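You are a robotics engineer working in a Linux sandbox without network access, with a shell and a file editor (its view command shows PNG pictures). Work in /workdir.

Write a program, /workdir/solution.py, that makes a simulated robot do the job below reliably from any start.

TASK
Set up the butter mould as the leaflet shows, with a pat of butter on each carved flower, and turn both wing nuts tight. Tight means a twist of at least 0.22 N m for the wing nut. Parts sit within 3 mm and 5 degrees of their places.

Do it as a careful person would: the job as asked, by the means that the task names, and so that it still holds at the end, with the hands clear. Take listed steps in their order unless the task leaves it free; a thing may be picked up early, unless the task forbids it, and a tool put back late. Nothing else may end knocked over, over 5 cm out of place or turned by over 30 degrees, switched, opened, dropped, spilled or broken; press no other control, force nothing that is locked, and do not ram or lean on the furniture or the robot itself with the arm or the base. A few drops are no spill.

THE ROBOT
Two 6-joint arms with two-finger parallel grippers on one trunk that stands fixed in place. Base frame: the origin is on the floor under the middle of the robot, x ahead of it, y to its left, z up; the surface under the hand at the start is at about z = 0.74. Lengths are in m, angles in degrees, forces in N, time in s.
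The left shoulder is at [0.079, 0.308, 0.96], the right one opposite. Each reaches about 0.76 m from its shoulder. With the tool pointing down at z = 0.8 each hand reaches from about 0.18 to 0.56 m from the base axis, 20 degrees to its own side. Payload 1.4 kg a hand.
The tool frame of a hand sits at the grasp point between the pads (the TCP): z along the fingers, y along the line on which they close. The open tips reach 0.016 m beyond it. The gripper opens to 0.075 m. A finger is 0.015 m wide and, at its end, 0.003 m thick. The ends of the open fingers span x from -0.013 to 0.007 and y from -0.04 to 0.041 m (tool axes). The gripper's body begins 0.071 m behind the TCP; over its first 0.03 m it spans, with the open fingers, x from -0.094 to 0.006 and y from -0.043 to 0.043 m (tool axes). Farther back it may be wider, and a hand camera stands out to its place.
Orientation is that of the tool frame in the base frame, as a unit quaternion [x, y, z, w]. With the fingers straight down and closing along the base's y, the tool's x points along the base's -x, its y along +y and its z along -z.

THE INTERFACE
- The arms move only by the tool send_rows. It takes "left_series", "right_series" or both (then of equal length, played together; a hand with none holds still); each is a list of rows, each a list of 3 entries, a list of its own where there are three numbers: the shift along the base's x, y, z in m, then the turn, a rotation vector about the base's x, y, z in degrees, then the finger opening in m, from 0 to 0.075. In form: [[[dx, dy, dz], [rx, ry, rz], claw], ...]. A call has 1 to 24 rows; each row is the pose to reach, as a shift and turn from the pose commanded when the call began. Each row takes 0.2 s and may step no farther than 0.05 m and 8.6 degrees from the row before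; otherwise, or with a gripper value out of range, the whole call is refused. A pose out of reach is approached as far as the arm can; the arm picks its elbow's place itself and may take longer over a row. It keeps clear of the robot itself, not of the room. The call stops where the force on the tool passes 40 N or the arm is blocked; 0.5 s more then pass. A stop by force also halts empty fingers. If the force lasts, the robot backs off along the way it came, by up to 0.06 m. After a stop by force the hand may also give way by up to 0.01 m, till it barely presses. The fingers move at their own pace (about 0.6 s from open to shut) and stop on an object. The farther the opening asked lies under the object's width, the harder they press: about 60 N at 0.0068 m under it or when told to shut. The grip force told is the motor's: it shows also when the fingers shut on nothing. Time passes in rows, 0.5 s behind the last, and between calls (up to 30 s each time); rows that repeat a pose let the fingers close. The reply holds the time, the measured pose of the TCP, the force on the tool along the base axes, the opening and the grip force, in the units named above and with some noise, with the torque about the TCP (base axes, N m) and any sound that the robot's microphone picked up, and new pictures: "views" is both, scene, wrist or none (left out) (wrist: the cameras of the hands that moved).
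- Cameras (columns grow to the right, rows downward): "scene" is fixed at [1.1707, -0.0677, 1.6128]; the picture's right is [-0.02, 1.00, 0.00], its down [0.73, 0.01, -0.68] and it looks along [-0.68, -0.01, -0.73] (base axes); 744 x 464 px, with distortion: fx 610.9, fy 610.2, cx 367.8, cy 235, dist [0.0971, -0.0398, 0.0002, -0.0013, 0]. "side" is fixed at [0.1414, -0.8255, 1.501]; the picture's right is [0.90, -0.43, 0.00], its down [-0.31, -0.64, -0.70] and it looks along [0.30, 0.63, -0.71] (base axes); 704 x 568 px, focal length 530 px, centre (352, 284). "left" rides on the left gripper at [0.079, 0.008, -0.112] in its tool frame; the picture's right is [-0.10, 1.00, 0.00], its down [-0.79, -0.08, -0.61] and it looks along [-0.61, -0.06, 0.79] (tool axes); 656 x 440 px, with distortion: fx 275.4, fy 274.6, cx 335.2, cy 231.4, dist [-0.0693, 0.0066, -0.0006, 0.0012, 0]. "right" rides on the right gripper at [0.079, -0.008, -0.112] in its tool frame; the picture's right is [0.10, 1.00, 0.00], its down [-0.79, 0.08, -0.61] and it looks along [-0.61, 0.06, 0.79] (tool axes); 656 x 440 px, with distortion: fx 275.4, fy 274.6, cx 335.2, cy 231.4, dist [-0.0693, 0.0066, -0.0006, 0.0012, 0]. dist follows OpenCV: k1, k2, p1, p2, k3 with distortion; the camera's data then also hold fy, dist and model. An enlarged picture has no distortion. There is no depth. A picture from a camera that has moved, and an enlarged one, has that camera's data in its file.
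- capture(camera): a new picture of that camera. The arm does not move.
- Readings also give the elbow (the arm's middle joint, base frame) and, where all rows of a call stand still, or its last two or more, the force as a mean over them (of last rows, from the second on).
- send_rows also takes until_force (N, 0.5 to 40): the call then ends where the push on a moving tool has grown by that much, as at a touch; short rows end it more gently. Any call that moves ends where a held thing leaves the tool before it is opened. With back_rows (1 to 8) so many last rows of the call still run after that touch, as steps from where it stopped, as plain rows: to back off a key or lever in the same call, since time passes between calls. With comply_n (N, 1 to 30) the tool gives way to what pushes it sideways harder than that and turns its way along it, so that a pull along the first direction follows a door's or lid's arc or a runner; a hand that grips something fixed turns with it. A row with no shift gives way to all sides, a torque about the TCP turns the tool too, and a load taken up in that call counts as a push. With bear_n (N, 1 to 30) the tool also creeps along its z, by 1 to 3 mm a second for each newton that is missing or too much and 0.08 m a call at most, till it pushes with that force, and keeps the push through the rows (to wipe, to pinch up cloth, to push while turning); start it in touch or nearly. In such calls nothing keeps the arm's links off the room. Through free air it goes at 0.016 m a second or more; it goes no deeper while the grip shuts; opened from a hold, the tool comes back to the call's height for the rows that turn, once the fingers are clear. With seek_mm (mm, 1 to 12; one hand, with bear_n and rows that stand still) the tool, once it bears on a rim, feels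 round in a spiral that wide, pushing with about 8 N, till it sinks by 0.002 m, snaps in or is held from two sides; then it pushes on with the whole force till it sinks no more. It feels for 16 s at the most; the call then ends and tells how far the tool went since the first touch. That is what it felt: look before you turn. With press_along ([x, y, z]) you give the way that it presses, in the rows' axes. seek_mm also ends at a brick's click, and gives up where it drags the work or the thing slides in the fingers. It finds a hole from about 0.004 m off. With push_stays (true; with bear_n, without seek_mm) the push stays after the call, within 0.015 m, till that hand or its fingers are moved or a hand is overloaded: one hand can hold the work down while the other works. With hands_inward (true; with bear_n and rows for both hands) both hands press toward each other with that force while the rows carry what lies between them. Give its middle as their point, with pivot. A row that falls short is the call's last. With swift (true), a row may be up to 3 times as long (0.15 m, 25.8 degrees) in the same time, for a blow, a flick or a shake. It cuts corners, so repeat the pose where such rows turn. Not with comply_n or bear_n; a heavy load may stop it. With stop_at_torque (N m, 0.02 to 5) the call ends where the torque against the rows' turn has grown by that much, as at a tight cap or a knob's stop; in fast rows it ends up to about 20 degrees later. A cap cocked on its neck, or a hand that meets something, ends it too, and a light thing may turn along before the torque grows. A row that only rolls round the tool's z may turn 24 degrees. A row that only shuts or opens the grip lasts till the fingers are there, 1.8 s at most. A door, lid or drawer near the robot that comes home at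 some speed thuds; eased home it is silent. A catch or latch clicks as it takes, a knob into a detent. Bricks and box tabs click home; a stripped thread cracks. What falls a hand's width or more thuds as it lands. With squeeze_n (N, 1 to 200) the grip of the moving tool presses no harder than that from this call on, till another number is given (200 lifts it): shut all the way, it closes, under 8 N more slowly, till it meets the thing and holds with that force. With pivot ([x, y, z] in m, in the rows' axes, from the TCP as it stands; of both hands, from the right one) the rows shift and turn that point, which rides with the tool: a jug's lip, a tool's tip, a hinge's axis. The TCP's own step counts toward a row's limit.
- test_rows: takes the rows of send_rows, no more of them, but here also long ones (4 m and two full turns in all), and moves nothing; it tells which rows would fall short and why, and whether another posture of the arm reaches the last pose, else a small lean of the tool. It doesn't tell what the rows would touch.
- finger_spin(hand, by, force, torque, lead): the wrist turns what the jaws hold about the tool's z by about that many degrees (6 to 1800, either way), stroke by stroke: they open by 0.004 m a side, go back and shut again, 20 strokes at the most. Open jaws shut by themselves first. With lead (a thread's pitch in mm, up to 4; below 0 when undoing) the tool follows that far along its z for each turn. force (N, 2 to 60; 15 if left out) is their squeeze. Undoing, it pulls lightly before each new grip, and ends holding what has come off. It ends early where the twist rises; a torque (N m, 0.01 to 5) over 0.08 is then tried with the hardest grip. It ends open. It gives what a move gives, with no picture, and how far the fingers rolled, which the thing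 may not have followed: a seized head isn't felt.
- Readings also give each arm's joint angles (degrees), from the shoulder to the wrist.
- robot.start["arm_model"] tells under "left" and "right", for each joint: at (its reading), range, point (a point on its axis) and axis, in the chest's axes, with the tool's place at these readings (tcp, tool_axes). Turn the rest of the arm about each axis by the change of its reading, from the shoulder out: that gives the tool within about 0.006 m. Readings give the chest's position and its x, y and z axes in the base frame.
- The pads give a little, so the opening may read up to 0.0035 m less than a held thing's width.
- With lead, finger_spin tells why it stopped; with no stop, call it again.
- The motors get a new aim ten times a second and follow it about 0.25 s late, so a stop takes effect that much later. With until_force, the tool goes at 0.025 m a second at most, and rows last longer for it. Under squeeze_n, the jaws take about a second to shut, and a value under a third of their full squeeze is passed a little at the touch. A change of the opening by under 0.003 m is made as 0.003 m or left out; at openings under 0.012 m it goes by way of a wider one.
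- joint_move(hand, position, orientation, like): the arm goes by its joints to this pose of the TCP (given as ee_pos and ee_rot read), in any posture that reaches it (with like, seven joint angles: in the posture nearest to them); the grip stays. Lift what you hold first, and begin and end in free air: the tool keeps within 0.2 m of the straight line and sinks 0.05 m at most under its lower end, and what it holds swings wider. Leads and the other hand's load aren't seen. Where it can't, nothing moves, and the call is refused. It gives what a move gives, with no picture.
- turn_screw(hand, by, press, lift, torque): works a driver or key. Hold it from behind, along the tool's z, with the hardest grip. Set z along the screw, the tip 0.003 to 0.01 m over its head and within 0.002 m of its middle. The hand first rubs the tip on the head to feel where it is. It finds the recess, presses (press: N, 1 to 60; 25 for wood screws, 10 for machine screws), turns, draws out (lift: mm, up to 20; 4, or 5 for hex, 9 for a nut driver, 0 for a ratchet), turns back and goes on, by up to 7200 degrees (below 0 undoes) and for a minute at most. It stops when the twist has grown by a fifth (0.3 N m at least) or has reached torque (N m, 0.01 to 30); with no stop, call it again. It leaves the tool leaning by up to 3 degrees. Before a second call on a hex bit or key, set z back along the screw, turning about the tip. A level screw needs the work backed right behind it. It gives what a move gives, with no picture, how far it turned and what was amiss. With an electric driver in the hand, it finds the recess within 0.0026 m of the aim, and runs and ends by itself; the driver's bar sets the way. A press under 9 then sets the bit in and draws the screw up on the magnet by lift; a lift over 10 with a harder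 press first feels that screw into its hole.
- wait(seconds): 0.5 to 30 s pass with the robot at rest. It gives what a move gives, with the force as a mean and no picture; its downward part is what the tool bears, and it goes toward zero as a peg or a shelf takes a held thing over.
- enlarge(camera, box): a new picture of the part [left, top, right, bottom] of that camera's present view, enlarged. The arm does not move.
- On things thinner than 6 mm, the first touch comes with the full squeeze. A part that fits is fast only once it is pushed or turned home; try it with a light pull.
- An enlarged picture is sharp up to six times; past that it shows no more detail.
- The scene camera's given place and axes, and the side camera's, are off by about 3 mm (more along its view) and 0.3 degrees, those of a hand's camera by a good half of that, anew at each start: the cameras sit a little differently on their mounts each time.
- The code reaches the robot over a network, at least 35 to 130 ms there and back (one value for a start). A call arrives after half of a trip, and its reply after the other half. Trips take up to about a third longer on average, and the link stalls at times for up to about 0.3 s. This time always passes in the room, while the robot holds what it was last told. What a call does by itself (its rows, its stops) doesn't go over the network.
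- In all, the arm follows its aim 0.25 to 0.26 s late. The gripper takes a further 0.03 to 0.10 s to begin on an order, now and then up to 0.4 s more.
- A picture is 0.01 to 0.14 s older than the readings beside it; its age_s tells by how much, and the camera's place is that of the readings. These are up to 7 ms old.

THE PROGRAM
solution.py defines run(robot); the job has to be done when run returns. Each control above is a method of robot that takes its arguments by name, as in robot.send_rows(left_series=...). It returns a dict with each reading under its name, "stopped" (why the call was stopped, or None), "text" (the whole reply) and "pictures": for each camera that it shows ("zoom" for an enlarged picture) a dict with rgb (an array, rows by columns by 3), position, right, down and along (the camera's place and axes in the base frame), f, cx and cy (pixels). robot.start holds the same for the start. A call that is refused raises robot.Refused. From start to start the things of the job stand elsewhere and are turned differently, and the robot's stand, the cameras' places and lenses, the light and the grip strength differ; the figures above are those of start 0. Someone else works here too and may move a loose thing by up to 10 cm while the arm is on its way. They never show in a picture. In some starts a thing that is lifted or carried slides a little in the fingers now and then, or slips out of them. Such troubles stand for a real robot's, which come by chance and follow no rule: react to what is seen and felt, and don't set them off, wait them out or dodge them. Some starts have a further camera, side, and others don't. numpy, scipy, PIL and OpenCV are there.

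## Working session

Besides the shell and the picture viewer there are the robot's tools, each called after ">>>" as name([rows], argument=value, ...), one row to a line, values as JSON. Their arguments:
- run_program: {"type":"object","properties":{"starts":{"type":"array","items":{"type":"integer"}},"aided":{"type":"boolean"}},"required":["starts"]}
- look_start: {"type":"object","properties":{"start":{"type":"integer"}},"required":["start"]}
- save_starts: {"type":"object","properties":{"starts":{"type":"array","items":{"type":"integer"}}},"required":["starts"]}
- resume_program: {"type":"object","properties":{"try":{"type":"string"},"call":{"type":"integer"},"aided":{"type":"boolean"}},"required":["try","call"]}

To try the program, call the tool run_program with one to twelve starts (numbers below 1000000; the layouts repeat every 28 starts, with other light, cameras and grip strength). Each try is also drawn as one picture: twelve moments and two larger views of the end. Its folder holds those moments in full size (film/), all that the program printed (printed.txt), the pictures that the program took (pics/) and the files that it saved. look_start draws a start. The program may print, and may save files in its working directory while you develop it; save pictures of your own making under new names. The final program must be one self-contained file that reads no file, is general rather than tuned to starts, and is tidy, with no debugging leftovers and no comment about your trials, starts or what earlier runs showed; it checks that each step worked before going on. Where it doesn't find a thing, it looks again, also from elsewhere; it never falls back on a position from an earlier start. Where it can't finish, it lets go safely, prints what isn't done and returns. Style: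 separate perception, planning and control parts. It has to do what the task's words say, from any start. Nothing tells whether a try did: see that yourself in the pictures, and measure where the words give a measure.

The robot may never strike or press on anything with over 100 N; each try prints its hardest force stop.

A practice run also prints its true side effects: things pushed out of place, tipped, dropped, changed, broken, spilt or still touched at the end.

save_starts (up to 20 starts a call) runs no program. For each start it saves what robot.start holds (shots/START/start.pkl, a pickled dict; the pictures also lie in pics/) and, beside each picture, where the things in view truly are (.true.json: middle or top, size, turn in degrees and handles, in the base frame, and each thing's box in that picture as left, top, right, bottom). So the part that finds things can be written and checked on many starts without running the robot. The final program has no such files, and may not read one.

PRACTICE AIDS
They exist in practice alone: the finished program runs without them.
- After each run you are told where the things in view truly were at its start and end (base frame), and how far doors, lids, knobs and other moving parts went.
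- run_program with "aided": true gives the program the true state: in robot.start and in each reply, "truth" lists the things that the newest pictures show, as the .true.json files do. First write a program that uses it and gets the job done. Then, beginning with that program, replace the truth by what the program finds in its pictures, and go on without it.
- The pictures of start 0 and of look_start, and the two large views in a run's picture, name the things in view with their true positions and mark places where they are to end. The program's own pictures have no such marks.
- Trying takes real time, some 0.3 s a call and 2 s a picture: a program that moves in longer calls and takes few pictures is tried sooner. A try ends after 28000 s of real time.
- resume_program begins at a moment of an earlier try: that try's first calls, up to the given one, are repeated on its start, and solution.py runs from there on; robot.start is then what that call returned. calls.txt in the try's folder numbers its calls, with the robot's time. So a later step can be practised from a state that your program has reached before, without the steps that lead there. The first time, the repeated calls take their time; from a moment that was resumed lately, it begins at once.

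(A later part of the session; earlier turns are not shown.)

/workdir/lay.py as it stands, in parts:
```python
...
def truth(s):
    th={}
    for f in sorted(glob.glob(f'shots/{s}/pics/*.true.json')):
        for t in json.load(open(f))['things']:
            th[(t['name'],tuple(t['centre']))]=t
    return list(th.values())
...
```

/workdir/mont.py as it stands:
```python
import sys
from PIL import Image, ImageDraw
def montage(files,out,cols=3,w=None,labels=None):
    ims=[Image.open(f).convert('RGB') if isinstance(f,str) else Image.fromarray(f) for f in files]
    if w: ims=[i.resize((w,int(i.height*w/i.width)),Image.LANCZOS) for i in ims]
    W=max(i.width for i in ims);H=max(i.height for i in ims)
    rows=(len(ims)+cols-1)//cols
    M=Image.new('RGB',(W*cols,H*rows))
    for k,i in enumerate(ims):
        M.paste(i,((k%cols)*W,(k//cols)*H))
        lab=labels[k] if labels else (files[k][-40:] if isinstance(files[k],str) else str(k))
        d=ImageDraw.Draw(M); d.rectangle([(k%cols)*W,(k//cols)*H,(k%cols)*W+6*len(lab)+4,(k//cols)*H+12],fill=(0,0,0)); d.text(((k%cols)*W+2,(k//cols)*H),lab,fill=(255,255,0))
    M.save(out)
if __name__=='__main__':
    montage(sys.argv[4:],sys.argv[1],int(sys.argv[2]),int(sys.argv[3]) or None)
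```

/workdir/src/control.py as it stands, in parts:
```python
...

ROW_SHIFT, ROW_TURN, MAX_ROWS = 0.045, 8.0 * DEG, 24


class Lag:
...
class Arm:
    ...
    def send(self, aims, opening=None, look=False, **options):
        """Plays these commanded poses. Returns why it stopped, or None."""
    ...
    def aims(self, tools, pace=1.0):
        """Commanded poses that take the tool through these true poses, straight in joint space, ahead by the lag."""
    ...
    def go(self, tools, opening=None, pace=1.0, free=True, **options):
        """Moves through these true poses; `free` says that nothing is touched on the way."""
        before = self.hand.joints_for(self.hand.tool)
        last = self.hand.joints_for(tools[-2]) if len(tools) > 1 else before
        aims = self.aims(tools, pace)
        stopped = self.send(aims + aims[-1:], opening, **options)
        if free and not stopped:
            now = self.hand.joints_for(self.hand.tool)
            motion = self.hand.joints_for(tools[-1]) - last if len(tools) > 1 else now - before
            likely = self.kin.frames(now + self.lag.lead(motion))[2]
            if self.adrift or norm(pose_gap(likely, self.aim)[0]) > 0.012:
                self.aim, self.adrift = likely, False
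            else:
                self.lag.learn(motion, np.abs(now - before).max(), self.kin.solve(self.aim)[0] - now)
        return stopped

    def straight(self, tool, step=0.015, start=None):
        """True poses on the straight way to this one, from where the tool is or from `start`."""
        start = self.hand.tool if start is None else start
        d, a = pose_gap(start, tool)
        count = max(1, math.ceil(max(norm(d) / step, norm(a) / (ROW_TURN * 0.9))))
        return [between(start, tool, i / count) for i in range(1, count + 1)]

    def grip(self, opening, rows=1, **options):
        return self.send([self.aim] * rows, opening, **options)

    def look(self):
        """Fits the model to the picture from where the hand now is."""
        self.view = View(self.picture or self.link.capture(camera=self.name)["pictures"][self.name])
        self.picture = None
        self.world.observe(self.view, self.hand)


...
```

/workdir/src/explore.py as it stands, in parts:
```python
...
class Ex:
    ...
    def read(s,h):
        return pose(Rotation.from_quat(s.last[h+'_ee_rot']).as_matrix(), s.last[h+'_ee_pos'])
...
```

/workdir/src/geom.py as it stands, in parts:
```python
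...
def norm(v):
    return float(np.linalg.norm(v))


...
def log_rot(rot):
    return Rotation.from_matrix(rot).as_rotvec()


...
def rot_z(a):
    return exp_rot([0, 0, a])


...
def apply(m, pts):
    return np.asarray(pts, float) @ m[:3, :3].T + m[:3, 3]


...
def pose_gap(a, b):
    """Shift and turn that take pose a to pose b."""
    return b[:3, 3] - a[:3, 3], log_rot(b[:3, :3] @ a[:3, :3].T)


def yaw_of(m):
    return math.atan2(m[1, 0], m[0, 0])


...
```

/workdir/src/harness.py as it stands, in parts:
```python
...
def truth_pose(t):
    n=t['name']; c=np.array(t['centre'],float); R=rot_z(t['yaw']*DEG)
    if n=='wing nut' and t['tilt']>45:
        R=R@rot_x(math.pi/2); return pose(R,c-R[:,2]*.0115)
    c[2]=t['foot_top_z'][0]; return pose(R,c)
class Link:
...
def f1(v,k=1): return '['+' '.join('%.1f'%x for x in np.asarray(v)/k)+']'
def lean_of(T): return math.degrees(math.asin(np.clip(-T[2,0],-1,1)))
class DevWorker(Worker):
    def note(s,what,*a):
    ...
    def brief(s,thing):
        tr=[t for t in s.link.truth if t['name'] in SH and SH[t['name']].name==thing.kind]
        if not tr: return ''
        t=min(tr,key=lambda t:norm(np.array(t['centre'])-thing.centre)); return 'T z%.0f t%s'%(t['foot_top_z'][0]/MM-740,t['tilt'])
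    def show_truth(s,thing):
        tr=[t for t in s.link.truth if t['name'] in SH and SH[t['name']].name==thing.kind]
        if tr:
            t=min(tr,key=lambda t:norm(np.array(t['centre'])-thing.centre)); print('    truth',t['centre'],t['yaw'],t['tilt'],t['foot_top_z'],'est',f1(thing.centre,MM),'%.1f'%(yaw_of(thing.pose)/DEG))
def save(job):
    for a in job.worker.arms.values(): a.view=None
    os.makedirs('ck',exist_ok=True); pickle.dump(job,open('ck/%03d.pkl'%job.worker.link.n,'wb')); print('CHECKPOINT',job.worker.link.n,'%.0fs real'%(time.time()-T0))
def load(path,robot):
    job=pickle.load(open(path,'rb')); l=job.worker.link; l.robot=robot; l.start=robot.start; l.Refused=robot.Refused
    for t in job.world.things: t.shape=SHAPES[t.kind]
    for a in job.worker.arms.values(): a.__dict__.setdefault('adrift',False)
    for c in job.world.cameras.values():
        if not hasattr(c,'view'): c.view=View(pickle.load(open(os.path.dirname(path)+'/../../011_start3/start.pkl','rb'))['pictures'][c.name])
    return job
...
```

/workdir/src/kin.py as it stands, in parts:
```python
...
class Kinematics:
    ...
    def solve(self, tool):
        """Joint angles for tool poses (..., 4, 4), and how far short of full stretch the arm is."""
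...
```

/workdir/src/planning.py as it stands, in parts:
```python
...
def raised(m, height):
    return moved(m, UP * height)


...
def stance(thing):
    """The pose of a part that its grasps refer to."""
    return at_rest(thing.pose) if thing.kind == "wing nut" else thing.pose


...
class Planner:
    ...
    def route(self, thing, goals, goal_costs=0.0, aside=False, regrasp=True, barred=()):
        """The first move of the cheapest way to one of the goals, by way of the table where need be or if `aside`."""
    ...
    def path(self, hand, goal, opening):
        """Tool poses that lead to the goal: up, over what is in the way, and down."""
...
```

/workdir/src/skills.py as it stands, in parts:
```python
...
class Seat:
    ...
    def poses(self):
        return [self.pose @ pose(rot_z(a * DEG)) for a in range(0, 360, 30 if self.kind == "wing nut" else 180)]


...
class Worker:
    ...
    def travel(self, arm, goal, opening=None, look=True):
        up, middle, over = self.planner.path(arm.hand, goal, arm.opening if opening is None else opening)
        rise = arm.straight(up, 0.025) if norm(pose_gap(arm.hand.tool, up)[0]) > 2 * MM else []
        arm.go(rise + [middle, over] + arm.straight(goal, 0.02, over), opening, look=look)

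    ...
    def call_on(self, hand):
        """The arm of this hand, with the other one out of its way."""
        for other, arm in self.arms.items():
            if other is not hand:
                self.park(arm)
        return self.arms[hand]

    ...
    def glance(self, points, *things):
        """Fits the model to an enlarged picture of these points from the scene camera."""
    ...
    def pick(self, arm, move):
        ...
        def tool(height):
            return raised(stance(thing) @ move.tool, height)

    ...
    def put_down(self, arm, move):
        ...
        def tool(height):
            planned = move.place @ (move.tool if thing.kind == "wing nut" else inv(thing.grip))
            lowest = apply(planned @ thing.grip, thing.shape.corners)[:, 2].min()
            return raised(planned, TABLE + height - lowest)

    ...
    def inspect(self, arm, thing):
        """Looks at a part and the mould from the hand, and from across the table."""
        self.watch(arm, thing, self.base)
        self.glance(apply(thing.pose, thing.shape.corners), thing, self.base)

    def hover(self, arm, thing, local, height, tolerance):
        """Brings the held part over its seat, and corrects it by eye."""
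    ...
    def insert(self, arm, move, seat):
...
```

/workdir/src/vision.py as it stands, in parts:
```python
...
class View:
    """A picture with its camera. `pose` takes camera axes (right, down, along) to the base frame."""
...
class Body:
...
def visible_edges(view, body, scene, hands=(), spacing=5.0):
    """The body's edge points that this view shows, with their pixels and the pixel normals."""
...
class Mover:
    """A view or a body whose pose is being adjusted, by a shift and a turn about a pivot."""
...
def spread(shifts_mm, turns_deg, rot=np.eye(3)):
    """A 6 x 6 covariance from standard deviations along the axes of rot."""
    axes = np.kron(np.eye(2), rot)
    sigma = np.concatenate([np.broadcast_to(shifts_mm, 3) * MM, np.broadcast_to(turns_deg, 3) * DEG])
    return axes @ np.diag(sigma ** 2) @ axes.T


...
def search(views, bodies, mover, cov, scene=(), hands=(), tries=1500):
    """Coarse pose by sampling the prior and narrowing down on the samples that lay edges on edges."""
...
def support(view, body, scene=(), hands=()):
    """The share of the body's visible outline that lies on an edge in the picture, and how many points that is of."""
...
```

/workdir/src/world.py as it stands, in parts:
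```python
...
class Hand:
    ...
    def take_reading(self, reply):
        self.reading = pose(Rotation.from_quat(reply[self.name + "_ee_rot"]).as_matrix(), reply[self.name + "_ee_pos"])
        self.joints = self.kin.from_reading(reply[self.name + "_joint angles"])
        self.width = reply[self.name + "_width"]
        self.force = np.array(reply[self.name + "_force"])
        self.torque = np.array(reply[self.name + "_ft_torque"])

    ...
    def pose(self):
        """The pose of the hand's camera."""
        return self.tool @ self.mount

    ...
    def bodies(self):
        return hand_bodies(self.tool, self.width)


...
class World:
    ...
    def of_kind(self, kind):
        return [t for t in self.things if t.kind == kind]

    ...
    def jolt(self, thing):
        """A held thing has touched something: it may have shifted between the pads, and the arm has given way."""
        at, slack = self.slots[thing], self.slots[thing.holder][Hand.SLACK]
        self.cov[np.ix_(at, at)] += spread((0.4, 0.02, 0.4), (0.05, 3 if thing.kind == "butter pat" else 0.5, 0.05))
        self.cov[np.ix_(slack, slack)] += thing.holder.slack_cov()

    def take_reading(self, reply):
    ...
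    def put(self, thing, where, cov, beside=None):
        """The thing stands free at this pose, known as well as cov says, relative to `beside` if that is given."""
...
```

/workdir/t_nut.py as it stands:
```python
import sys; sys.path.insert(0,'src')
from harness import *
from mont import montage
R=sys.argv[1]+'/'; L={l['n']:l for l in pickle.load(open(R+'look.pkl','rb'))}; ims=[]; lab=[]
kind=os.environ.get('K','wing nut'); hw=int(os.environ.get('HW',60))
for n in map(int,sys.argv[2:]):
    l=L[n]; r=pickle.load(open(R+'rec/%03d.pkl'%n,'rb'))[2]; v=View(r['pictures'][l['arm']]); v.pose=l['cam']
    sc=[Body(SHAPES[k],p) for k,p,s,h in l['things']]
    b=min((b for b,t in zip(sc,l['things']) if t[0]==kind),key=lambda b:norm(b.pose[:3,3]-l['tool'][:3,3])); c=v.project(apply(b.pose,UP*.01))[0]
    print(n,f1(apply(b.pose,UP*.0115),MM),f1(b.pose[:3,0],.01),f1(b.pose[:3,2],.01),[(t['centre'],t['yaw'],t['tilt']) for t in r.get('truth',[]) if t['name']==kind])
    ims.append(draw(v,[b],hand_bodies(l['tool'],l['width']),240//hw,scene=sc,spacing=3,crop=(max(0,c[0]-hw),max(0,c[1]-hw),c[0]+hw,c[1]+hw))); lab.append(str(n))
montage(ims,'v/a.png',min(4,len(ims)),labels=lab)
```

```bash
cd /workdir; python - <<'EOF'
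import sys; sys.path.insert(0,'src')
from harness import *
job=pickle.load(open('runs/027_start3/ck/256.pkl','rb')); H=job.world.hands['left']
for n in range(257,263):
    k,kw,r=pickle.load(open('runs/027_start3/rec/%03d.pkl'%n,'rb'))
    print(n,k,{a:len(b) if hasattr(b,'__len__') else b for a,b in kw.items()},r['clock'],r['left_ee_pos'],r['left_joint angles'],r['left_force'],r['left_ft_torque'],[(t['centre'],t['yaw']) for t in r['truth'] if t['name']=='wing nut'][-1:])
    if n==258: print(np.array([np.r_[np.array(x[0])*1000,x[1]] for x in kw['left_series']]))
for g in pickle.load(open('runs/027_start3/go.pkl','rb'))[-5:]: print(g['n'],np.round(np.array(g['qs'])/DEG).astype(int).tolist()[-5:],np.round(g['aim']/DEG,1),np.round(g['q']/DEG,1))
EOF
python mont.py v/a.png 3 700 runs/027_start3/ov/258.jpg runs/027_start3/ov/259.jpg runs/027_start3/ov/260.jpg
```

```text
257 send_rows {'right_series': 21} 562.0 [0.2564, 0.4627, 0.9778] [-38.8, 1.9, 0.0, 102.5, 71.5, 87.9, -13.0] [0.5, -0.3, 0.7] [0.01, -0.01, -0.02] [([0.538, 0.079, 0.751], 161.0)]
258 send_rows {'left_series': 16, 'views': 5} 565.9 [0.5364, 0.0657, 0.8256] [20.7, 71.3, 0.0, 28.2, 78.5, 87.8, 87.8] [-2.6, 1.5, -0.3] [-0.04, -0.07, 0.01] [([0.538, 0.079, 0.751], 161.0)]
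[[  32.2   -7.3   -0.1   -0.7    0.1    2.9]
 [  64.7  -18.4   -2.1   -1.3    0.2    5.9]
 [  96.9  -33.3   -6.1   -1.9    0.3    8.8]
 [ 128.2  -52.1  -11.9   -2.5    0.6   11.8]
 [ 158.1  -74.7  -19.6   -3.     0.8   14.7]
 [ 186.  -100.9  -29.2   -3.4    1.1   17.7]
 [ 211.3 -130.5  -40.4   -3.8    1.5   20.6]
 [ 233.5 -163.1  -52.8   -4.2    1.8   23.6]
 [ 252.1 -198.3  -66.8   -4.5    2.1   26.5]
 [ 266.7 -235.7  -82.1   -4.8    2.5   29.5]
 [ 277.1 -274.6  -98.6   -5.     2.8   32.5]
 [ 282.9 -314.6 -116.2   -5.1    3.1   35.4]
 [ 284.1 -354.9 -134.9   -5.2    3.5   38.4]
 [ 280.4 -395.  -154.3   -5.3    3.8   41.3]
 [ 280.7 -395.5 -151.8   -5.5    3.7   41.3]
 [ 280.7 -395.5 -151.8   -5.5    3.7   41.3]]
259 send_rows {'left_series': 3, 'views': 5} 567.5 [0.5485, 0.0633, 0.8075] [20.5, 69.4, 0.0, 36.1, 68.8, 87.8, 87.1] [0.8, -1.2, 0.6] [-0.01, -0.01, -0.05] [([0.538, 0.079, 0.751], 161.0)]
260 send_rows {'left_series': 6, 'views': 5} 569.6 [0.5433, 0.0679, 0.7758] [20.3, 71.6, 0.0, 38.9, 65.9, 87.8, 86.9] [3.9, -1.6, 0.3] [-0.01, 0.01, 0.05] [([0.539, 0.079, 0.751], 161.0)]
261 send_rows {'left_series': 2} 571.0 [0.5388, 0.0702, 0.7713] [20.1, 71.1, 0.0, 40.9, 65.3, 87.5, 87.1] [1.6, -0.7, 0.2] [0.0, 0.03, -0.01] [([0.539, 0.079, 0.751], 161.0)]
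262 send_rows {'left_series': 2} 572.0 [0.5386, 0.0697, 0.7738] [20.1, 70.2, 0.0, 42.2, 64.5, 87.2, 87.3] [1.9, -1.0, 0.3] [0.01, 0.0, 0.01] [([0.539, 0.079, 0.751], 161.0)]
258 [[9, 37, 51, 89, -2, -37], [-21, 71, 14, 92, -2, -88], [-21, 71, 14, 92, -2, -88]] [-20.6  71.4  13.5  92.9  -2.1 -88.1] [-20.7  71.6  13.8  92.6  -2.3 -87.8]
259 [[-21, 71, 19, 88, -2, -87], [-20, 70, 23, 83, -2, -87]] [-20.3  69.2  23.3  82.4  -2.1 -87.1] [-20.6  69.3  22.5  82.5  -2.2 -87.2]
260 [[-21, 70, 23, 82, -2, -87], [-21, 70, 24, 81, -2, -87], [-20, 70, 24, 81, -2, -87], [-20, 71, 25, 80, -2, -87], [-20, 71, 25, 79, -2, -87]] [-20.1  71.2  25.4  79.3  -2.2 -86.8] [-20.3  71.6  25.   79.8  -2.2 -86.9]
261 [[-20, 71, 27, 79, -3, -87]] [-19.9  70.5  27.3  78.9  -2.9 -87.3] [-20.1  71.3  26.8  79.3  -2.5 -87.1]
262 [[-20, 71, 27, 79, -3, -87]] [-19.9  70.3  27.2  79.   -3.  -87.5] [-20.1  70.3  28.2  78.4  -2.8 -87.3]
```

View /workdir/v/a.png

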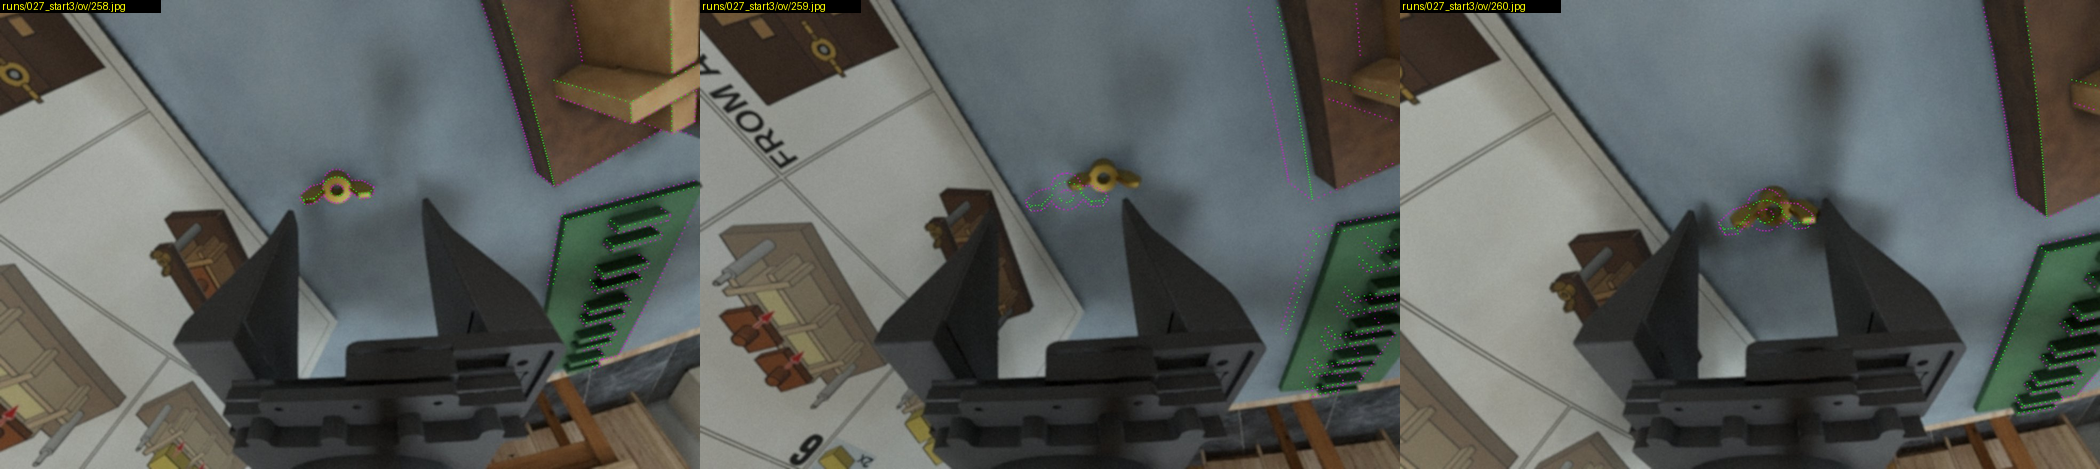

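```bash
cd /workdir; cat > solution.py <<'EOF'
import sys; sys.path.insert(0,'/workdir/src')
from harness import *
import harness
def run(robot):
    job=load('/workdir/runs/027_start3/ck/256.pkl',robot); W=job.worker; w=job.world
    H=w.hands['left']; sc=[Body(SHAPES[t.kind],t.pose) for t in w.things]
    def show(r,tag):
        if 'left_ee_pos' in r: H.take_reading(r)
        v=View(r['pictures']['left']); v.pose=H.tool@H.mount
        m=Mover(v,H.tool[:3,3]); hb=H.bodies(); bs=[b for b in sc if len(visible_edges(v,b,sc,hb)['pixel'])>10]; best=(0,0)
        for k in range(3):
            m.set(np.array([-6,0,-6,0,25,0])*MM*(k-1)); search([v],bs,m,spread(6,1.2),sc,hb,tries=3000); fit([v],bs,[m],spread(15,3),sc,hb); s=[support(v,b,sc,hb)[0] for b in bs]
            best=max(best,(np.mean(s),v.pose),key=lambda x:x[0])
        d,t=pose_gap(H.reading,best[1]@inv(H.mount)); Rz=rot_z(-H.joints[0])
        print(tag,'%.2f'%best[0],len(bs),np.round(H.joints/DEG,1),f1(Rz@d,MM),f1(Rz@t,DEG),r.get('clock'))
    for n in range(257,261):
        k,kw,_=pickle.load(open('/workdir/runs/027_start3/rec/%03d.pkl'%n,'rb'))
        r=robot.send_rows(**kw)
        if n>257:
            show(r,n)
            for k in range(2): show(robot.capture(camera='left'),'  again')
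            show(robot.send_rows(left_series=[[[0,0,0],[0,0,0],.064]]*2,views='wrist'),'  still')
EOF
```

```text
(no output)
```

>>> resume_program(try="027_start3", call=256, aided=true)

```text
start 3: the program ran to its end; ended at 576 s after 13 calls; force stops 0; side effects: bm nut1 is still touched; picture: runs/028_start3/film.png
truly, at the start (base frame, m): mould base middle [0.481, -0.015, 0.8], turned -87.0 degrees; long side middle [0.375, 0.405, 0.776], turned -9.0 degrees; long side middle [0.367, 0.355, 0.776], turned -9.0 degrees; cross board middle [0.36, 0.306, 0.773], turned -9.0 degrees; cross board middle [0.352, 0.256, 0.773], turned -9.0 degrees; cross board middle [0.345, 0.207, 0.773], turned -9.0 degrees; carved plate middle [0.542, 0.42, 0.746], turned -51.0 degrees; butter pat middle [0.366, -0.286, 0.762], turned -1.0 degrees; pressing block middle [0.528, 0.28, 0.756], turned -10.0 degrees; carved plate middle [0.518, -0.24, 0.746], turned 33.0 degrees; butter pat middle [0.365, -0.372, 0.762], turned -1.0 degrees; pressing block middle [0.595, -0.492, 0.756], turned -109.0 degrees; press bar middle [0.259, -0.282, 0.747], turned -98.0 degrees; wing nut middle [0.358, 0.015, 0.749], turned 55.0 degrees; wing nut middle [0.284, 0.021, 0.749], turned -166.0 degrees; board stand middle [0.36, 0.306, 0.75], turned -99.0 degrees
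truly, at the end (base frame, m): mould base middle [0.374, -0.015, 0.8], turned -81.0 degrees; long side middle [0.345, -0.02, 0.786], turned -81.0 degrees; long side middle [0.403, -0.01, 0.786], turned -81.0 degrees; cross board middle [0.374, -0.015, 0.789], turned 9.0 degrees; cross board middle [0.361, 0.062, 0.789], turned 9.0 degrees; cross board middle [0.387, -0.092, 0.789], turned 9.0 degrees; pressing block middle [0.367, 0.023, 0.82], turned -81.0 degrees; pressing block middle [0.381, -0.053, 0.82], turned -81.0 degrees; press bar middle [0.375, -0.015, 0.844], turned -81.0 degrees; wing nut middle [0.497, -0.363, 0.749], turned -159.0 degrees; wing nut middle [0.539, 0.079, 0.751], turned 161.0 degrees; leaflet middle [0.7, -0.006, 0.873], turned -89.0 degrees; little fir middle [0.33, -0.64, 0.767], turned -90.0 degrees; butter slate middle [0.365, -0.329, 0.744], turned -91.0 degrees; board stand middle [0.36, 0.306, 0.75], turned -99.0 degrees; red candle middle [0.46, -0.6, 0.781], turned -90.0 degrees
258 0.94 5 [-20.7  70.8  14.3  92.4  -2.2 -88. ] [-11.1 8.6 -13.6] [2.1 4.4 4.3] 565.5
  again 0.94 5 [-20.7  70.8  14.3  92.4  -2.2 -88. ] [-6.0 8.7 -5.9] [2.0 2.7 4.3] None
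  again 0.95 5 [-20.7  70.8  14.3  92.4  -2.2 -88. ] [-5.9 8.7 -5.7] [2.0 2.6 4.3] None
  still 0.95 5 [-20.7  70.8  14.6  92.4  -2.2 -88. ] [-4.7 8.8 -5.0] [2.1 2.5 4.4] 567.9
259 0.93 4 [-20.6  70.4  21.6  83.4  -2.1 -87.4] [3.0 9.1 2.4] [1.8 1.1 4.6] 569.4
  again 0.94 4 [-20.6  70.4  21.6  83.4  -2.1 -87.4] [-4.1 9.1 -6.4] [1.8 3.0 4.5] None
  again 0.94 4 [-20.6  70.4  21.6  83.4  -2.1 -87.4] [-4.0 9.2 -6.4] [1.8 3.0 4.6] None
  still 0.94 4 [-20.5  70.4  22.1  83.4  -2.1 -87.4] [-1.9 9.1 -4.4] [2.0 2.5 4.4] 571.6
260 0.95 3 [-20.3  70.7  26.1  78.9  -2.1 -87.1] [-1.9 9.1 -3.8] [2.0 2.4 4.3] 573.7
  again 0.95 3 [-20.3  70.7  26.1  78.9  -2.1 -87.1] [-1.9 9.1 -3.8] [2.0 2.4 4.3] None
  again 0.94 3 [-20.3  70.7  26.1  78.9  -2.1 -87.1] [-1.9 9.2 -3.9] [1.9 2.5 4.3] None
  still 0.94 3 [-20.3  70.7  26.1  78.9  -2.1 -87.1] [-1.9 9.3 -4.0] [1.9 2.5 4.3] 575.7
```

```bash
cd /workdir; python - <<'EOF'
p='src/control.py'; s=open(p).read()
s=s.replace('''        stopped = self.send(aims + aims[-1:], opening, **options)
''','''        settling = 6 if self.kin.solve(aims[-1])[0][2] < SWINGS_BELOW else 1
        stopped = self.send(aims + aims[-1:] * settling, opening, **options)
''')
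s=s.replace('''MAX_ROWS = 0.045, 8.0 * DEG, 24
''','''MAX_ROWS = 0.045, 8.0 * DEG, 24
SWINGS_BELOW = 32 * DEG
''')
open(p,'w').write(s)
EOF
cat > solution.py <<'EOF'
import sys; sys.path.insert(0,'/workdir/src')
from harness import *
import harness
def run(robot):
    job=load('/workdir/runs/027_start3/ck/256.pkl',robot); W=job.worker; w=job.world
    harness.CHEAT=False
    seat=job.steps[6][0]
    for k in range(4):
        t0=time.time()
        moves=[job.route(t,[seat],W.base.pose) for t in w.of_kind(seat.kind) if not t.base]
        move=min((m for m in moves if m),key=lambda m:m.cost); W.note('move',move); print('pick lean',lean_of(stance(move.thing)@move.tool),time.time()-t0)
        arm=W.call_on(move.hand); W.pick(arm,move); thing=move.thing
        print('grip vs plan',f1(pose_gap(inv(move.tool),thing.grip)[1],DEG),W.brief(thing))
        if move.goal is None: W.put_down(arm,move); W.show_truth(thing); save(job); continue
        local=seat.poses()[move.goal]
        W.travel(arm,W.base.pose@raised(local,.02)@inv(thing.grip)); W.inspect(arm,thing); job.move=move
        W.hover(arm,thing,local,.006,1*MM); W.glance(apply(thing.pose,thing.shape.corners),thing); W.hover(arm,thing,local,.003,.7*MM); W.show_truth(thing); print(np.round(arm.hand.joints/DEG)); save(job); break
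EOF
```

```text
(no output)
```

>>> resume_program(try="027_start3", call=256, aided=true)

```text
start 3: the program ran to its end; ended at 597 s after 17 calls; force stops 0; side effects: bm nut1 is still touched; picture: runs/029_start3/film.png
truly, at the start (base frame, m): mould base middle [0.481, -0.015, 0.8], turned -87.0 degrees; long side middle [0.375, 0.405, 0.776], turned -9.0 degrees; long side middle [0.367, 0.355, 0.776], turned -9.0 degrees; cross board middle [0.36, 0.306, 0.773], turned -9.0 degrees; cross board middle [0.352, 0.256, 0.773], turned -9.0 degrees; cross board middle [0.345, 0.207, 0.773], turned -9.0 degrees; carved plate middle [0.542, 0.42, 0.746], turned -51.0 degrees; butter pat middle [0.366, -0.286, 0.762], turned -1.0 degrees; pressing block middle [0.528, 0.28, 0.756], turned -10.0 degrees; carved plate middle [0.518, -0.24, 0.746], turned 33.0 degrees; butter pat middle [0.365, -0.372, 0.762], turned -1.0 degrees; pressing block middle [0.595, -0.492, 0.756], turned -109.0 degrees; press bar middle [0.259, -0.282, 0.747], turned -98.0 degrees; wing nut middle [0.358, 0.015, 0.749], turned 55.0 degrees; wing nut middle [0.284, 0.021, 0.749], turned -166.0 degrees; board stand middle [0.36, 0.306, 0.75], turned -99.0 degrees
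truly, at the end (base frame, m): mould base middle [0.374, -0.015, 0.8], turned -81.0 degrees; long side middle [0.345, -0.02, 0.786], turned -81.0 degrees; long side middle [0.403, -0.01, 0.786], turned -81.0 degrees; cross board middle [0.374, -0.015, 0.789], turned 9.0 degrees; cross board middle [0.361, 0.062, 0.789], turned 9.0 degrees; cross board middle [0.387, -0.092, 0.789], turned 9.0 degrees; butter pat middle [0.368, 0.021, 0.79], turned 99.0 degrees; pressing block middle [0.367, 0.023, 0.82], turned -81.0 degrees; pressing block middle [0.381, -0.053, 0.82], turned -81.0 degrees; press bar middle [0.375, -0.015, 0.844], turned -81.0 degrees; wing nut middle [0.497, -0.363, 0.749], turned -159.0 degrees; wing nut middle [0.356, 0.101, 0.875], turned -21.0 degrees; board stand middle [0.36, 0.306, 0.75], turned -99.0 degrees; little fir middle [0.33, -0.64, 0.767], turned -90.0 degrees; butter slate middle [0.365, -0.329, 0.744], turned -91.0 degrees; red candle middle [0.46, -0.6, 0.781], turned -90.0 degrees
[256 557s] === move wing nut left cost 1.2 lean 0 w 46 [537.7 81.8 739.9] -> [354.6 102.5 860.1] 2
pick lean 7.016709298534876e-15 0.2092890739440918
[263 578s] grasp miss [2.3 -2.1 3.0] [-0.2 -0.7 -0.0]
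[264 580s] width 45.1 46.0
grip vs plan [-1.6 -1.4 -0.6] T z30 t1
[271 595s] align [1.2 -0.4 6.1] [-0.4 -0.4 -0.0]
[273 597s] align [0.6 -0.2 2.7] [-0.2 -0.2 -0.0]
    truth [0.356, 0.101, 0.875] -21.0 1 [0.863, 0.887] est [354.8 102.1 874.3] -20.5
[-42.  22.  83.  72.  -2.  74.]
CHECKPOINT 273 47s real
```

```bash
cd /workdir; cat > solution.py <<'EOF'
import sys; sys.path.insert(0,'/workdir/src')
from harness import *
import harness
def run(robot):
    job=load('/workdir/runs/029_start3/ck/273.pkl',robot); W=job.worker; w=job.world
    harness.CHEAT=False
    move=job.move; thing=move.thing; arm=W.arms[move.hand]; seat=job.steps[6][0]; local=seat.poses()[move.goal]
    def rep(tag):
        w.jolt(thing) if thing.holder else None
        arm.look(); m=inv(W.base.pose@local)@thing.pose
        t=min((t for t in W.link.truth if t['name']=='wing nut'),key=lambda t:norm(t['centre']-thing.centre))
        print(tag,f1(m[:3,3],MM),f1(log_rot(m[:3,:3]),DEG),'%.2f'%thing.seen[0],t['foot_top_z'],t['yaw'],t['tilt'],arm.hand.force,arm.hand.torque.tolist(),'%.1f'%(arm.hand.width/MM))
    for d in (-2,-6,-12):
        arm.go(arm.straight(W.base.pose@raised(local,d*MM)@inv(thing.grip),.002),free=False,look=True); rep(d)
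    W.glance(apply(thing.pose,thing.shape.corners),thing); save(job)
    arm.go(arm.straight(W.base.pose@raised(local,-3*MM)@inv(thing.grip),.002),free=False,look=True); rep(-3)
    arm.grip(.06,3,look=True); w.put(thing,thing.pose,spread(1,4),arm.hand); rep('open')
    arm.grip(.06,8,look=True); rep('later')
    W.glance(apply(thing.pose,thing.shape.corners),thing); save(job)
EOF
```

```text
(no output)
```

>>> resume_program(try="029_start3", call=273, aided=true)

```text
start 3: the program ran to its end; ended at 608 s after 8 calls; force stops 0; side effects: none; picture: runs/030_start3/film.png
truly, at the start (base frame, m): mould base middle [0.481, -0.015, 0.8], turned -87.0 degrees; long side middle [0.375, 0.405, 0.776], turned -9.0 degrees; long side middle [0.367, 0.355, 0.776], turned -9.0 degrees; cross board middle [0.36, 0.306, 0.773], turned -9.0 degrees; cross board middle [0.352, 0.256, 0.773], turned -9.0 degrees; cross board middle [0.345, 0.207, 0.773], turned -9.0 degrees; carved plate middle [0.542, 0.42, 0.746], turned -51.0 degrees; butter pat middle [0.366, -0.286, 0.762], turned -1.0 degrees; pressing block middle [0.528, 0.28, 0.756], turned -10.0 degrees; carved plate middle [0.518, -0.24, 0.746], turned 33.0 degrees; butter pat middle [0.365, -0.372, 0.762], turned -1.0 degrees; pressing block middle [0.595, -0.492, 0.756], turned -109.0 degrees; press bar middle [0.259, -0.282, 0.747], turned -98.0 degrees; wing nut middle [0.358, 0.015, 0.749], turned 55.0 degrees; wing nut middle [0.284, 0.021, 0.749], turned -166.0 degrees; board stand middle [0.36, 0.306, 0.75], turned -99.0 degrees
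truly, at the end (base frame, m): mould base middle [0.374, -0.015, 0.8], turned -81.0 degrees; long side middle [0.346, -0.02, 0.786], turned -81.0 degrees; long side middle [0.403, -0.01, 0.786], turned -81.0 degrees; cross board middle [0.375, -0.015, 0.789], turned 9.0 degrees; cross board middle [0.362, 0.062, 0.789], turned 9.0 degrees; cross board middle [0.387, -0.092, 0.789], turned 9.0 degrees; pressing block middle [0.368, 0.023, 0.82], turned -81.0 degrees; pressing block middle [0.381, -0.053, 0.82], turned -81.0 degrees; press bar middle [0.375, -0.015, 0.844], turned -81.0 degrees; wing nut middle [0.497, -0.363, 0.749], turned -159.0 degrees; wing nut middle [0.355, 0.102, 0.87], turned -21.0 degrees; board stand middle [0.36, 0.306, 0.75], turned -99.0 degrees; little fir middle [0.33, -0.64, 0.767], turned -90.0 degrees; butter slate middle [0.365, -0.329, 0.744], turned -91.0 degrees; red candle middle [0.46, -0.6, 0.781], turned -90.0 degrees; turned post middle [0.52, -0.6, 0.821], turned -90.0 degrees
-2 [-0.6 0.0 -1.4] [0.1 -0.4 0.1] 0.87 [0.858, 0.881] -21.0 0 [-0.2  1.1 -0.3] [-0.01, -0.03, -0.02] 45.1
-6 [-0.6 -0.1 -1.7] [0.1 -0.4 0.1] 0.87 [0.858, 0.881] -21.0 0 [-1.3  1.   2.5] [-0.06, 0.01, -0.03] 45.1
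-12 [-0.4 -0.2 -1.9] [0.1 -0.5 0.0] 0.87 [0.858, 0.881] -21.0 0 [-0.4  0.4  4.5] [-0.01, 0.06, 0.0] 45.1
CHECKPOINT 277 50s real
-3 [-0.4 -0.3 -2.2] [-0.1 -0.5 0.1] 0.92 [0.858, 0.881] -21.0 0 [-1.5  2.  -1.6] [-0.01, -0.03, 0.01] 45.1
open [-0.1 -0.4 -1.9] [-0.4 -2.7 1.1] 0.92 [0.858, 0.881] -21.0 0 [-1.2  1.   0.6] [0.02, 0.04, 0.0] 60.2
later [-0.2 -0.6 -2.2] [-0.6 -2.6 0.9] 0.89 [0.858, 0.881] -21.0 0 [-1.6 -0.1 -0.2] [0.0, 0.0, -0.01] 60.2
CHECKPOINT 281 60s real
```

```bash
cd /workdir; cat > solution.py <<'EOF'
import sys; sys.path.insert(0,'/workdir/src')
from harness import *
import harness
def run(robot):
    job=load('/workdir/runs/030_start3/ck/281.pkl',robot); W=job.worker; w=job.world
    harness.CHEAT=False
    move=job.move; thing=move.thing; arm=W.arms[move.hand]; hand=arm.hand; seat=job.steps[6][0]
    def rep(tag):
        arm.look(); m=inv(W.base.pose@seat.pose)@thing.pose
        t=min((t for t in W.link.truth if t['name']=='wing nut'),key=lambda t:norm(t['centre']-thing.centre)); b=W.link.truth[0]
        print(tag,f1(m[:3,3],MM),'%.0f'%(yaw_of(thing.pose)/DEG),'%.2f'%thing.seen[0],t['foot_top_z'],t['yaw'],t['tilt'],hand.force,hand.torque.tolist(),'w%.1f'%(hand.width/MM),'roll %.0f'%(hand.joints[5]/DEG),b['centre'][:2],b['yaw'],'%.0fs'%W.link.clock)
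    def tool(yaw,z): return pose(rot_z(yaw),apply(W.base.pose,[*seat.pose[:2,3],z]))@move.tool
    def sweep(a,b,z,step=7.5): return [tool(y,z) for y in np.linspace(a,b,int(abs(b-a)/DEG/step)+2)[1:]]
    yaw=yaw_of(thing.pose); z=.118
    for k in range(16):
        arm.grip(0,squeeze_n=15)
        turn=min(102*DEG-hand.joints[5],math.pi)
        st=arm.go(sweep(yaw,yaw-turn,z-.002),free=False,stop_at_torque=.12,look=True)
        w.put(thing,pose(rot_z(yaw_of(hand.tool@inv(move.tool))),thing.pose[:3,3]),spread((.3,.3,1),(.3,.3,3)),W.base); rep('turn %d %s'%(k,st))
        if st: save(job); break
        yaw-=turn; z=(inv(W.base.pose)@thing.pose)[2,3]
        arm.grip(.062,1)
        arm.go(sweep(yaw,yaw+math.pi,z),look=True); yaw+=math.pi
        w.put(thing,thing.pose@pose(rot_z(math.pi)),spread((.3,.3,1),(.3,.3,3)),W.base); rep('   back'); W.note('grasp',arm,tool(yaw,z))
EOF
```

```text
(no output)
```

>>> resume_program(try="030_start3", call=281, aided=true)

```text
start 3: the program ran to its end; ended at 741 s after 43 calls; force stops 0; side effects: bm nut1 is still touched; picture: runs/031_start3/film.png
truly, at the start (base frame, m): mould base middle [0.481, -0.015, 0.8], turned -87.0 degrees; long side middle [0.375, 0.405, 0.776], turned -9.0 degrees; long side middle [0.367, 0.355, 0.776], turned -9.0 degrees; cross board middle [0.36, 0.306, 0.773], turned -9.0 degrees; cross board middle [0.352, 0.256, 0.773], turned -9.0 degrees; cross board middle [0.345, 0.207, 0.773], turned -9.0 degrees; carved plate middle [0.542, 0.42, 0.746], turned -51.0 degrees; butter pat middle [0.366, -0.286, 0.762], turned -1.0 degrees; pressing block middle [0.528, 0.28, 0.756], turned -10.0 degrees; carved plate middle [0.518, -0.24, 0.746], turned 33.0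 degrees; butter pat middle [0.365, -0.372, 0.762], turned -1.0 degrees; pressing block middle [0.595, -0.492, 0.756], turned -109.0 degrees; press bar middle [0.259, -0.282, 0.747], turned -98.0 degrees; wing nut middle [0.358, 0.015, 0.749], turned 55.0 degrees; wing nut middle [0.284, 0.021, 0.749], turned -166.0 degrees; board stand middle [0.36, 0.306, 0.75], turned -99.0 degrees
truly, at the end (base frame, m): mould base middle [0.375, -0.014, 0.8], turned -81.0 degrees; long side middle [0.346, -0.019, 0.786], turned -81.0 degrees; long side middle [0.404, -0.01, 0.786], turned -81.0 degrees; cross board middle [0.375, -0.015, 0.789], turned 9.0 degrees; cross board middle [0.363, 0.063, 0.789], turned 9.0 degrees; cross board middle [0.387, -0.091, 0.789], turned 9.0 degrees; pressing block middle [0.368, 0.023, 0.82], turned -81.0 degrees; pressing block middle [0.382, -0.052, 0.82], turned -81.0 degrees; press bar middle [0.376, -0.015, 0.844], turned -81.0 degrees; wing nut middle [0.497, -0.363, 0.749], turned -159.0 degrees; wing nut middle [0.356, 0.102, 0.866], turned -154.0 degrees; board stand middle [0.36, 0.306, 0.75], turned -99.0 degrees; little fir middle [0.33, -0.64, 0.767], turned -90.0 degrees; butter slate middle [0.365, -0.329, 0.744], turned -91.0 degrees; red candle middle [0.46, -0.6, 0.781], turned -90.0 degrees; turned post middle [0.52, -0.6, 0.821], turned -90.0 degrees
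rasp miss [1.4 -0.0 0.5] [0.6 -1.3 -0.0]
turn 1 None [-0.2 -0.4 -2.5] -34 0.86 [0.858, 0.881] 146.0 0 [ 0.9 -1.2  1.5] [-0.03, 0.03, 0.04] w44.8 roll 87 [0.374, -0.015] -81.0 629s
   back [-0.5 -0.4 -3.3] 147 0.93 [0.858, 0.881] 146.0 0 [ 0.9 -0.7 -0.1] [-0.01, -0.01, 0.02] w61.8 roll -77 [0.374, -0.015] -81.0 637s
[291 637s] grasp miss [0.2 1.1 0.6] [0.4 -0.8 -0.6]
turn 2 None [-0.2 -0.3 -3.4] -32 0.87 [0.857, 0.88] -31.0 0 [ 0.2 -1.6  1.2] [-0.06, 0.04, 0.06] w45.1 roll 87 [0.374, -0.015] -81.0 648s
   back [-0.5 -0.3 -4.1] 149 0.93 [0.857, 0.88] -31.0 0 [ 1.3 -0.8  0.5] [0.01, -0.01, -0.01] w62.1 roll -78 [0.374, -0.015] -81.0 656s
[297 656s] grasp miss [-0.5 0.4 0.1] [0.6 -0.6 -0.3]
turn 3 None [-0.3 -0.1 -3.8] -31 0.89 [0.856, 0.879] 151.0 0 [ 0.1 -2.2  1.2] [-0.02, -0.04, 0.07] w44.8 roll 87 [0.374, -0.015] -81.0 667s
   back [-0.6 -0.3 -5.0] 151 0.96 [0.856, 0.879] 151.0 0 [0.8 0.2 0.3] [-0.02, 0.0, -0.02] w61.8 roll -78 [0.374, -0.015] -81.0 674s
[303 674s] grasp miss [0.2 1.6 0.3] [0.5 -0.6 -0.3]
turn 4 None [-0.3 -0.3 -4.5] -28 0.88 [0.856, 0.879] -27.0 0 [ 0.2 -0.8  2. ] [0.03, 0.06, -0.02] w44.8 roll 87 [0.374, -0.015] -81.0 686s
   back [-0.6 -0.3 -5.2] 153 0.94 [0.856, 0.879] -27.0 0 [ 2.6 -1.6  1. ] [0.06, 0.04, 0.06] w61.8 roll -78 [0.374, -0.015] -81.0 694s
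[309 694s] grasp miss [-0.6 1.6 -0.2] [0.3 -0.7 -0.0]
turn 5 None [-0.3 -0.2 -5.0] -27 0.89 [0.855, 0.878] 155.0 0 [ 0.3 -1.4  2.5] [0.03, 0.07, 0.03] w44.8 roll 87 [0.374, -0.015] -81.0 705s
   back [-0.5 -0.3 -6.1] 155 0.95 [0.855, 0.878] 155.0 0 [ 0.8 -0.2 -0.6] [0.01, -0.03, -0.02] w61.8 roll -78 [0.374, -0.015] -81.0 713s
[315 713s] grasp miss [0.5 2.0 -0.8] [0.4 -0.2 -0.3]
turn 6 None [-0.2 -0.3 -5.6] -24 0.87 [0.855, 0.878] -22.0 0 [-0.8  0.7  0.5] [0.0, -0.01, 0.05] w44.5 roll 87 [0.374, -0.014] -81.0 723s
   back [-0.5 -0.3 -6.4] 158 0.95 [0.855, 0.878] -22.0 0 [ 1.2 -1.5 -0.1] [-0.01, -0.03, -0.01] w61.4 roll -78 [0.374, -0.014] -81.0 731s
[321 731s] grasp miss [-0.4 1.1 -0.2] [0.4 -0.2 -0.2]
  [324] STOP stopped in row 2 (left hand): the held thing left the tool; the commanded pose is now the measured one
  [324] > stopped in row 2 (left hand): the held thing left the tool; the commanded pose is now the measured one
turn 7 stopped in row 2 (left hand): the held thing left the tool; the commanded pose is now the measured one [-0.5 -0.3 -6.4] -35 0.47 [0.854, 0.877] -154.0 0 [-1.8  0.7  0.1] [0.03, -0.01, -0.03] w21.1 roll 87 [0.375, -0.014] -81.0 741s
CHECKPOINT 324 213s real
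```

```bash
cd /workdir; head -5 runs/031_start3/printed.txt; python - <<'EOF'
import sys; sys.path.insert(0,'src')
from harness import *
for n in range(310,325):
    k,kw,r=pickle.load(open('runs/031_start3/rec/%03d.pkl'%n,'rb'))
    print(n,len(kw['left_series']),r['clock'],r['left_ee_pos'],r['left_joint angles'][-1],r['left_width'],r['left_grasp_force'],r['left_force'],r['left_ft_torque'],[(t['yaw']) for t in r['truth'] if t['name']=='wing nut'][-1:] if r.get('truth') else '')
EOF
python t_nut.py runs/031_start3 315 318 321 324
```

```text
turn 0 None [0.1 -1.0 -3.1] -48 0.87 [0.858, 0.881] -48.0 0 [-0.3 -0.3  1.2] [-0.09, -0.04, 0.0] w44.8 roll 101 [0.374, -0.015] -81.0 612s
   back [-0.3 -0.6 -1.8] 132 0.92 [0.858, 0.881] -48.0 0 [ 1.5 -0.8  0.5] [0.02, 0.05, 0.02] w61.8 roll -65 [0.374, -0.015] -81.0 620s
[286 620s] grasp miss [1.4 -0.0 0.5] [0.6 -1.3 -0.0]
turn 1 None [-0.2 -0.4 -2.5] -34 0.86 [0.858, 0.881] 146.0 0 [ 0.9 -1.2  1.5] [-0.03, 0.03, 0.04] w44.8 roll 87 [0.374, -0.015] -81.0 629s
   back [-0.5 -0.4 -3.3] 147 0.93 [0.858, 0.881] 146.0 0 [ 0.9 -0.7 -0.1] [-0.01, -0.01, 0.02] w61.8 roll -77 [0.374, -0.015] -81.0 637s
310 1 696.0 [0.3504, 0.0947, 0.8844] 78.2 0.0448 16.4 [0.7, -0.3, -0.3] [0.01, 0.05, -0.01] [-27.0]
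311 24 703.8 [0.3533, 0.0875, 0.8814] -79.9 0.0448 16.0 [2.1, -4.2, 2.7] [0.09, 0.13, 0.1] [162.0]
312 2 704.8 [0.3529, 0.0872, 0.8814] -87.0 0.0448 16.2 [0.3, -1.4, 2.5] [0.03, 0.07, 0.03] [155.0]
313 1 706.2 [0.3532, 0.0879, 0.8806] -87.3 0.0618 0.1 [0.2, -0.3, 0.6] [-0.03, 0.04, 0.05] [155.0]
314 24 711.7 [0.3495, 0.0954, 0.8821] 70.6 0.0618 0.1 [-2.3, 2.8, -0.1] [-0.04, 0.0, -0.05] [155.0]
315 2 712.7 [0.3509, 0.0953, 0.8829] 77.5 0.0618 0.0 [0.8, -0.2, -0.6] [0.01, -0.03, -0.02] [155.0]
316 1 715.0 [0.3511, 0.0953, 0.8826] 77.6 0.0448 16.3 [-0.2, -0.3, -0.4] [0.0, -0.04, -0.01] [155.0]
317 24 722.5 [0.3517, 0.0857, 0.8801] -86.6 0.0445 15.0 [-2.7, 2.3, -0.1] [-0.08, 0.0, 0.04] [-22.0]
318 1 723.2 [0.3522, 0.0862, 0.8802] -86.6 0.0445 15.2 [-0.8, 0.7, 0.5] [0.0, -0.01, 0.05] [-22.0]
319 1 724.5 [0.3531, 0.0868, 0.8803] -86.9 0.0614 0.1 [-0.9, 0.2, 0.3] [-0.04, 0.0, 0.03] [-22.0]
320 24 729.9 [0.3507, 0.0939, 0.8823] 70.9 0.0614 0.0 [0.8, -0.4, 0.1] [-0.03, 0.01, 0.01] [-22.0]
321 2 730.9 [0.3502, 0.0944, 0.883] 78.1 0.0614 0.1 [1.2, -1.5, -0.1] [-0.01, -0.03, -0.01] [-22.0]
322 1 733.2 [0.3504, 0.0944, 0.8832] 78.1 0.0445 14.3 [-0.9, 0.2, 0.1] [0.02, -0.03, 0.03] [-22.0]
323 24 739.0 [0.3529, 0.0869, 0.8807] -79.7 0.0442 11.1 [0.0, -1.6, 1.9] [-0.01, -0.03, 0.06] [170.0]
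324 2 741.3 [0.349, 0.0863, 0.8799] -87.3 0.0211 0.9 [-1.8, 0.7, 0.1] [0.03, -0.01, -0.03] [-154.0]
315 [353.9 102.9 865.5] [-90.6 42.3 0.1] [0.0 -0.1 100.0] [([0.497, -0.363, 0.749], -159.0, 90), ([0.355, 0.102, 0.867], 155.0, 0)]
318 [354.0 102.6 866.0] [91.5 -40.3 -0.1] [0.1 -0.0 100.0] [([0.497, -0.363, 0.749], -159.0, 90), ([0.355, 0.102, 0.866], -22.0, 0)]
321 [353.9 102.9 865.2] [-92.7 37.5 0.2] [0.1 -0.2 100.0] [([0.497, -0.363, 0.749], -159.0, 90), ([0.355, 0.102, 0.866], -22.0, 0)]
324 [353.8 102.9 865.2] [82.0 -57.2 0.0] [-0.0 0.0 100.0] [([0.497, -0.363, 0.749], -159.0, 90), ([0.356, 0.102, 0.866], -154.0, 0)]
```

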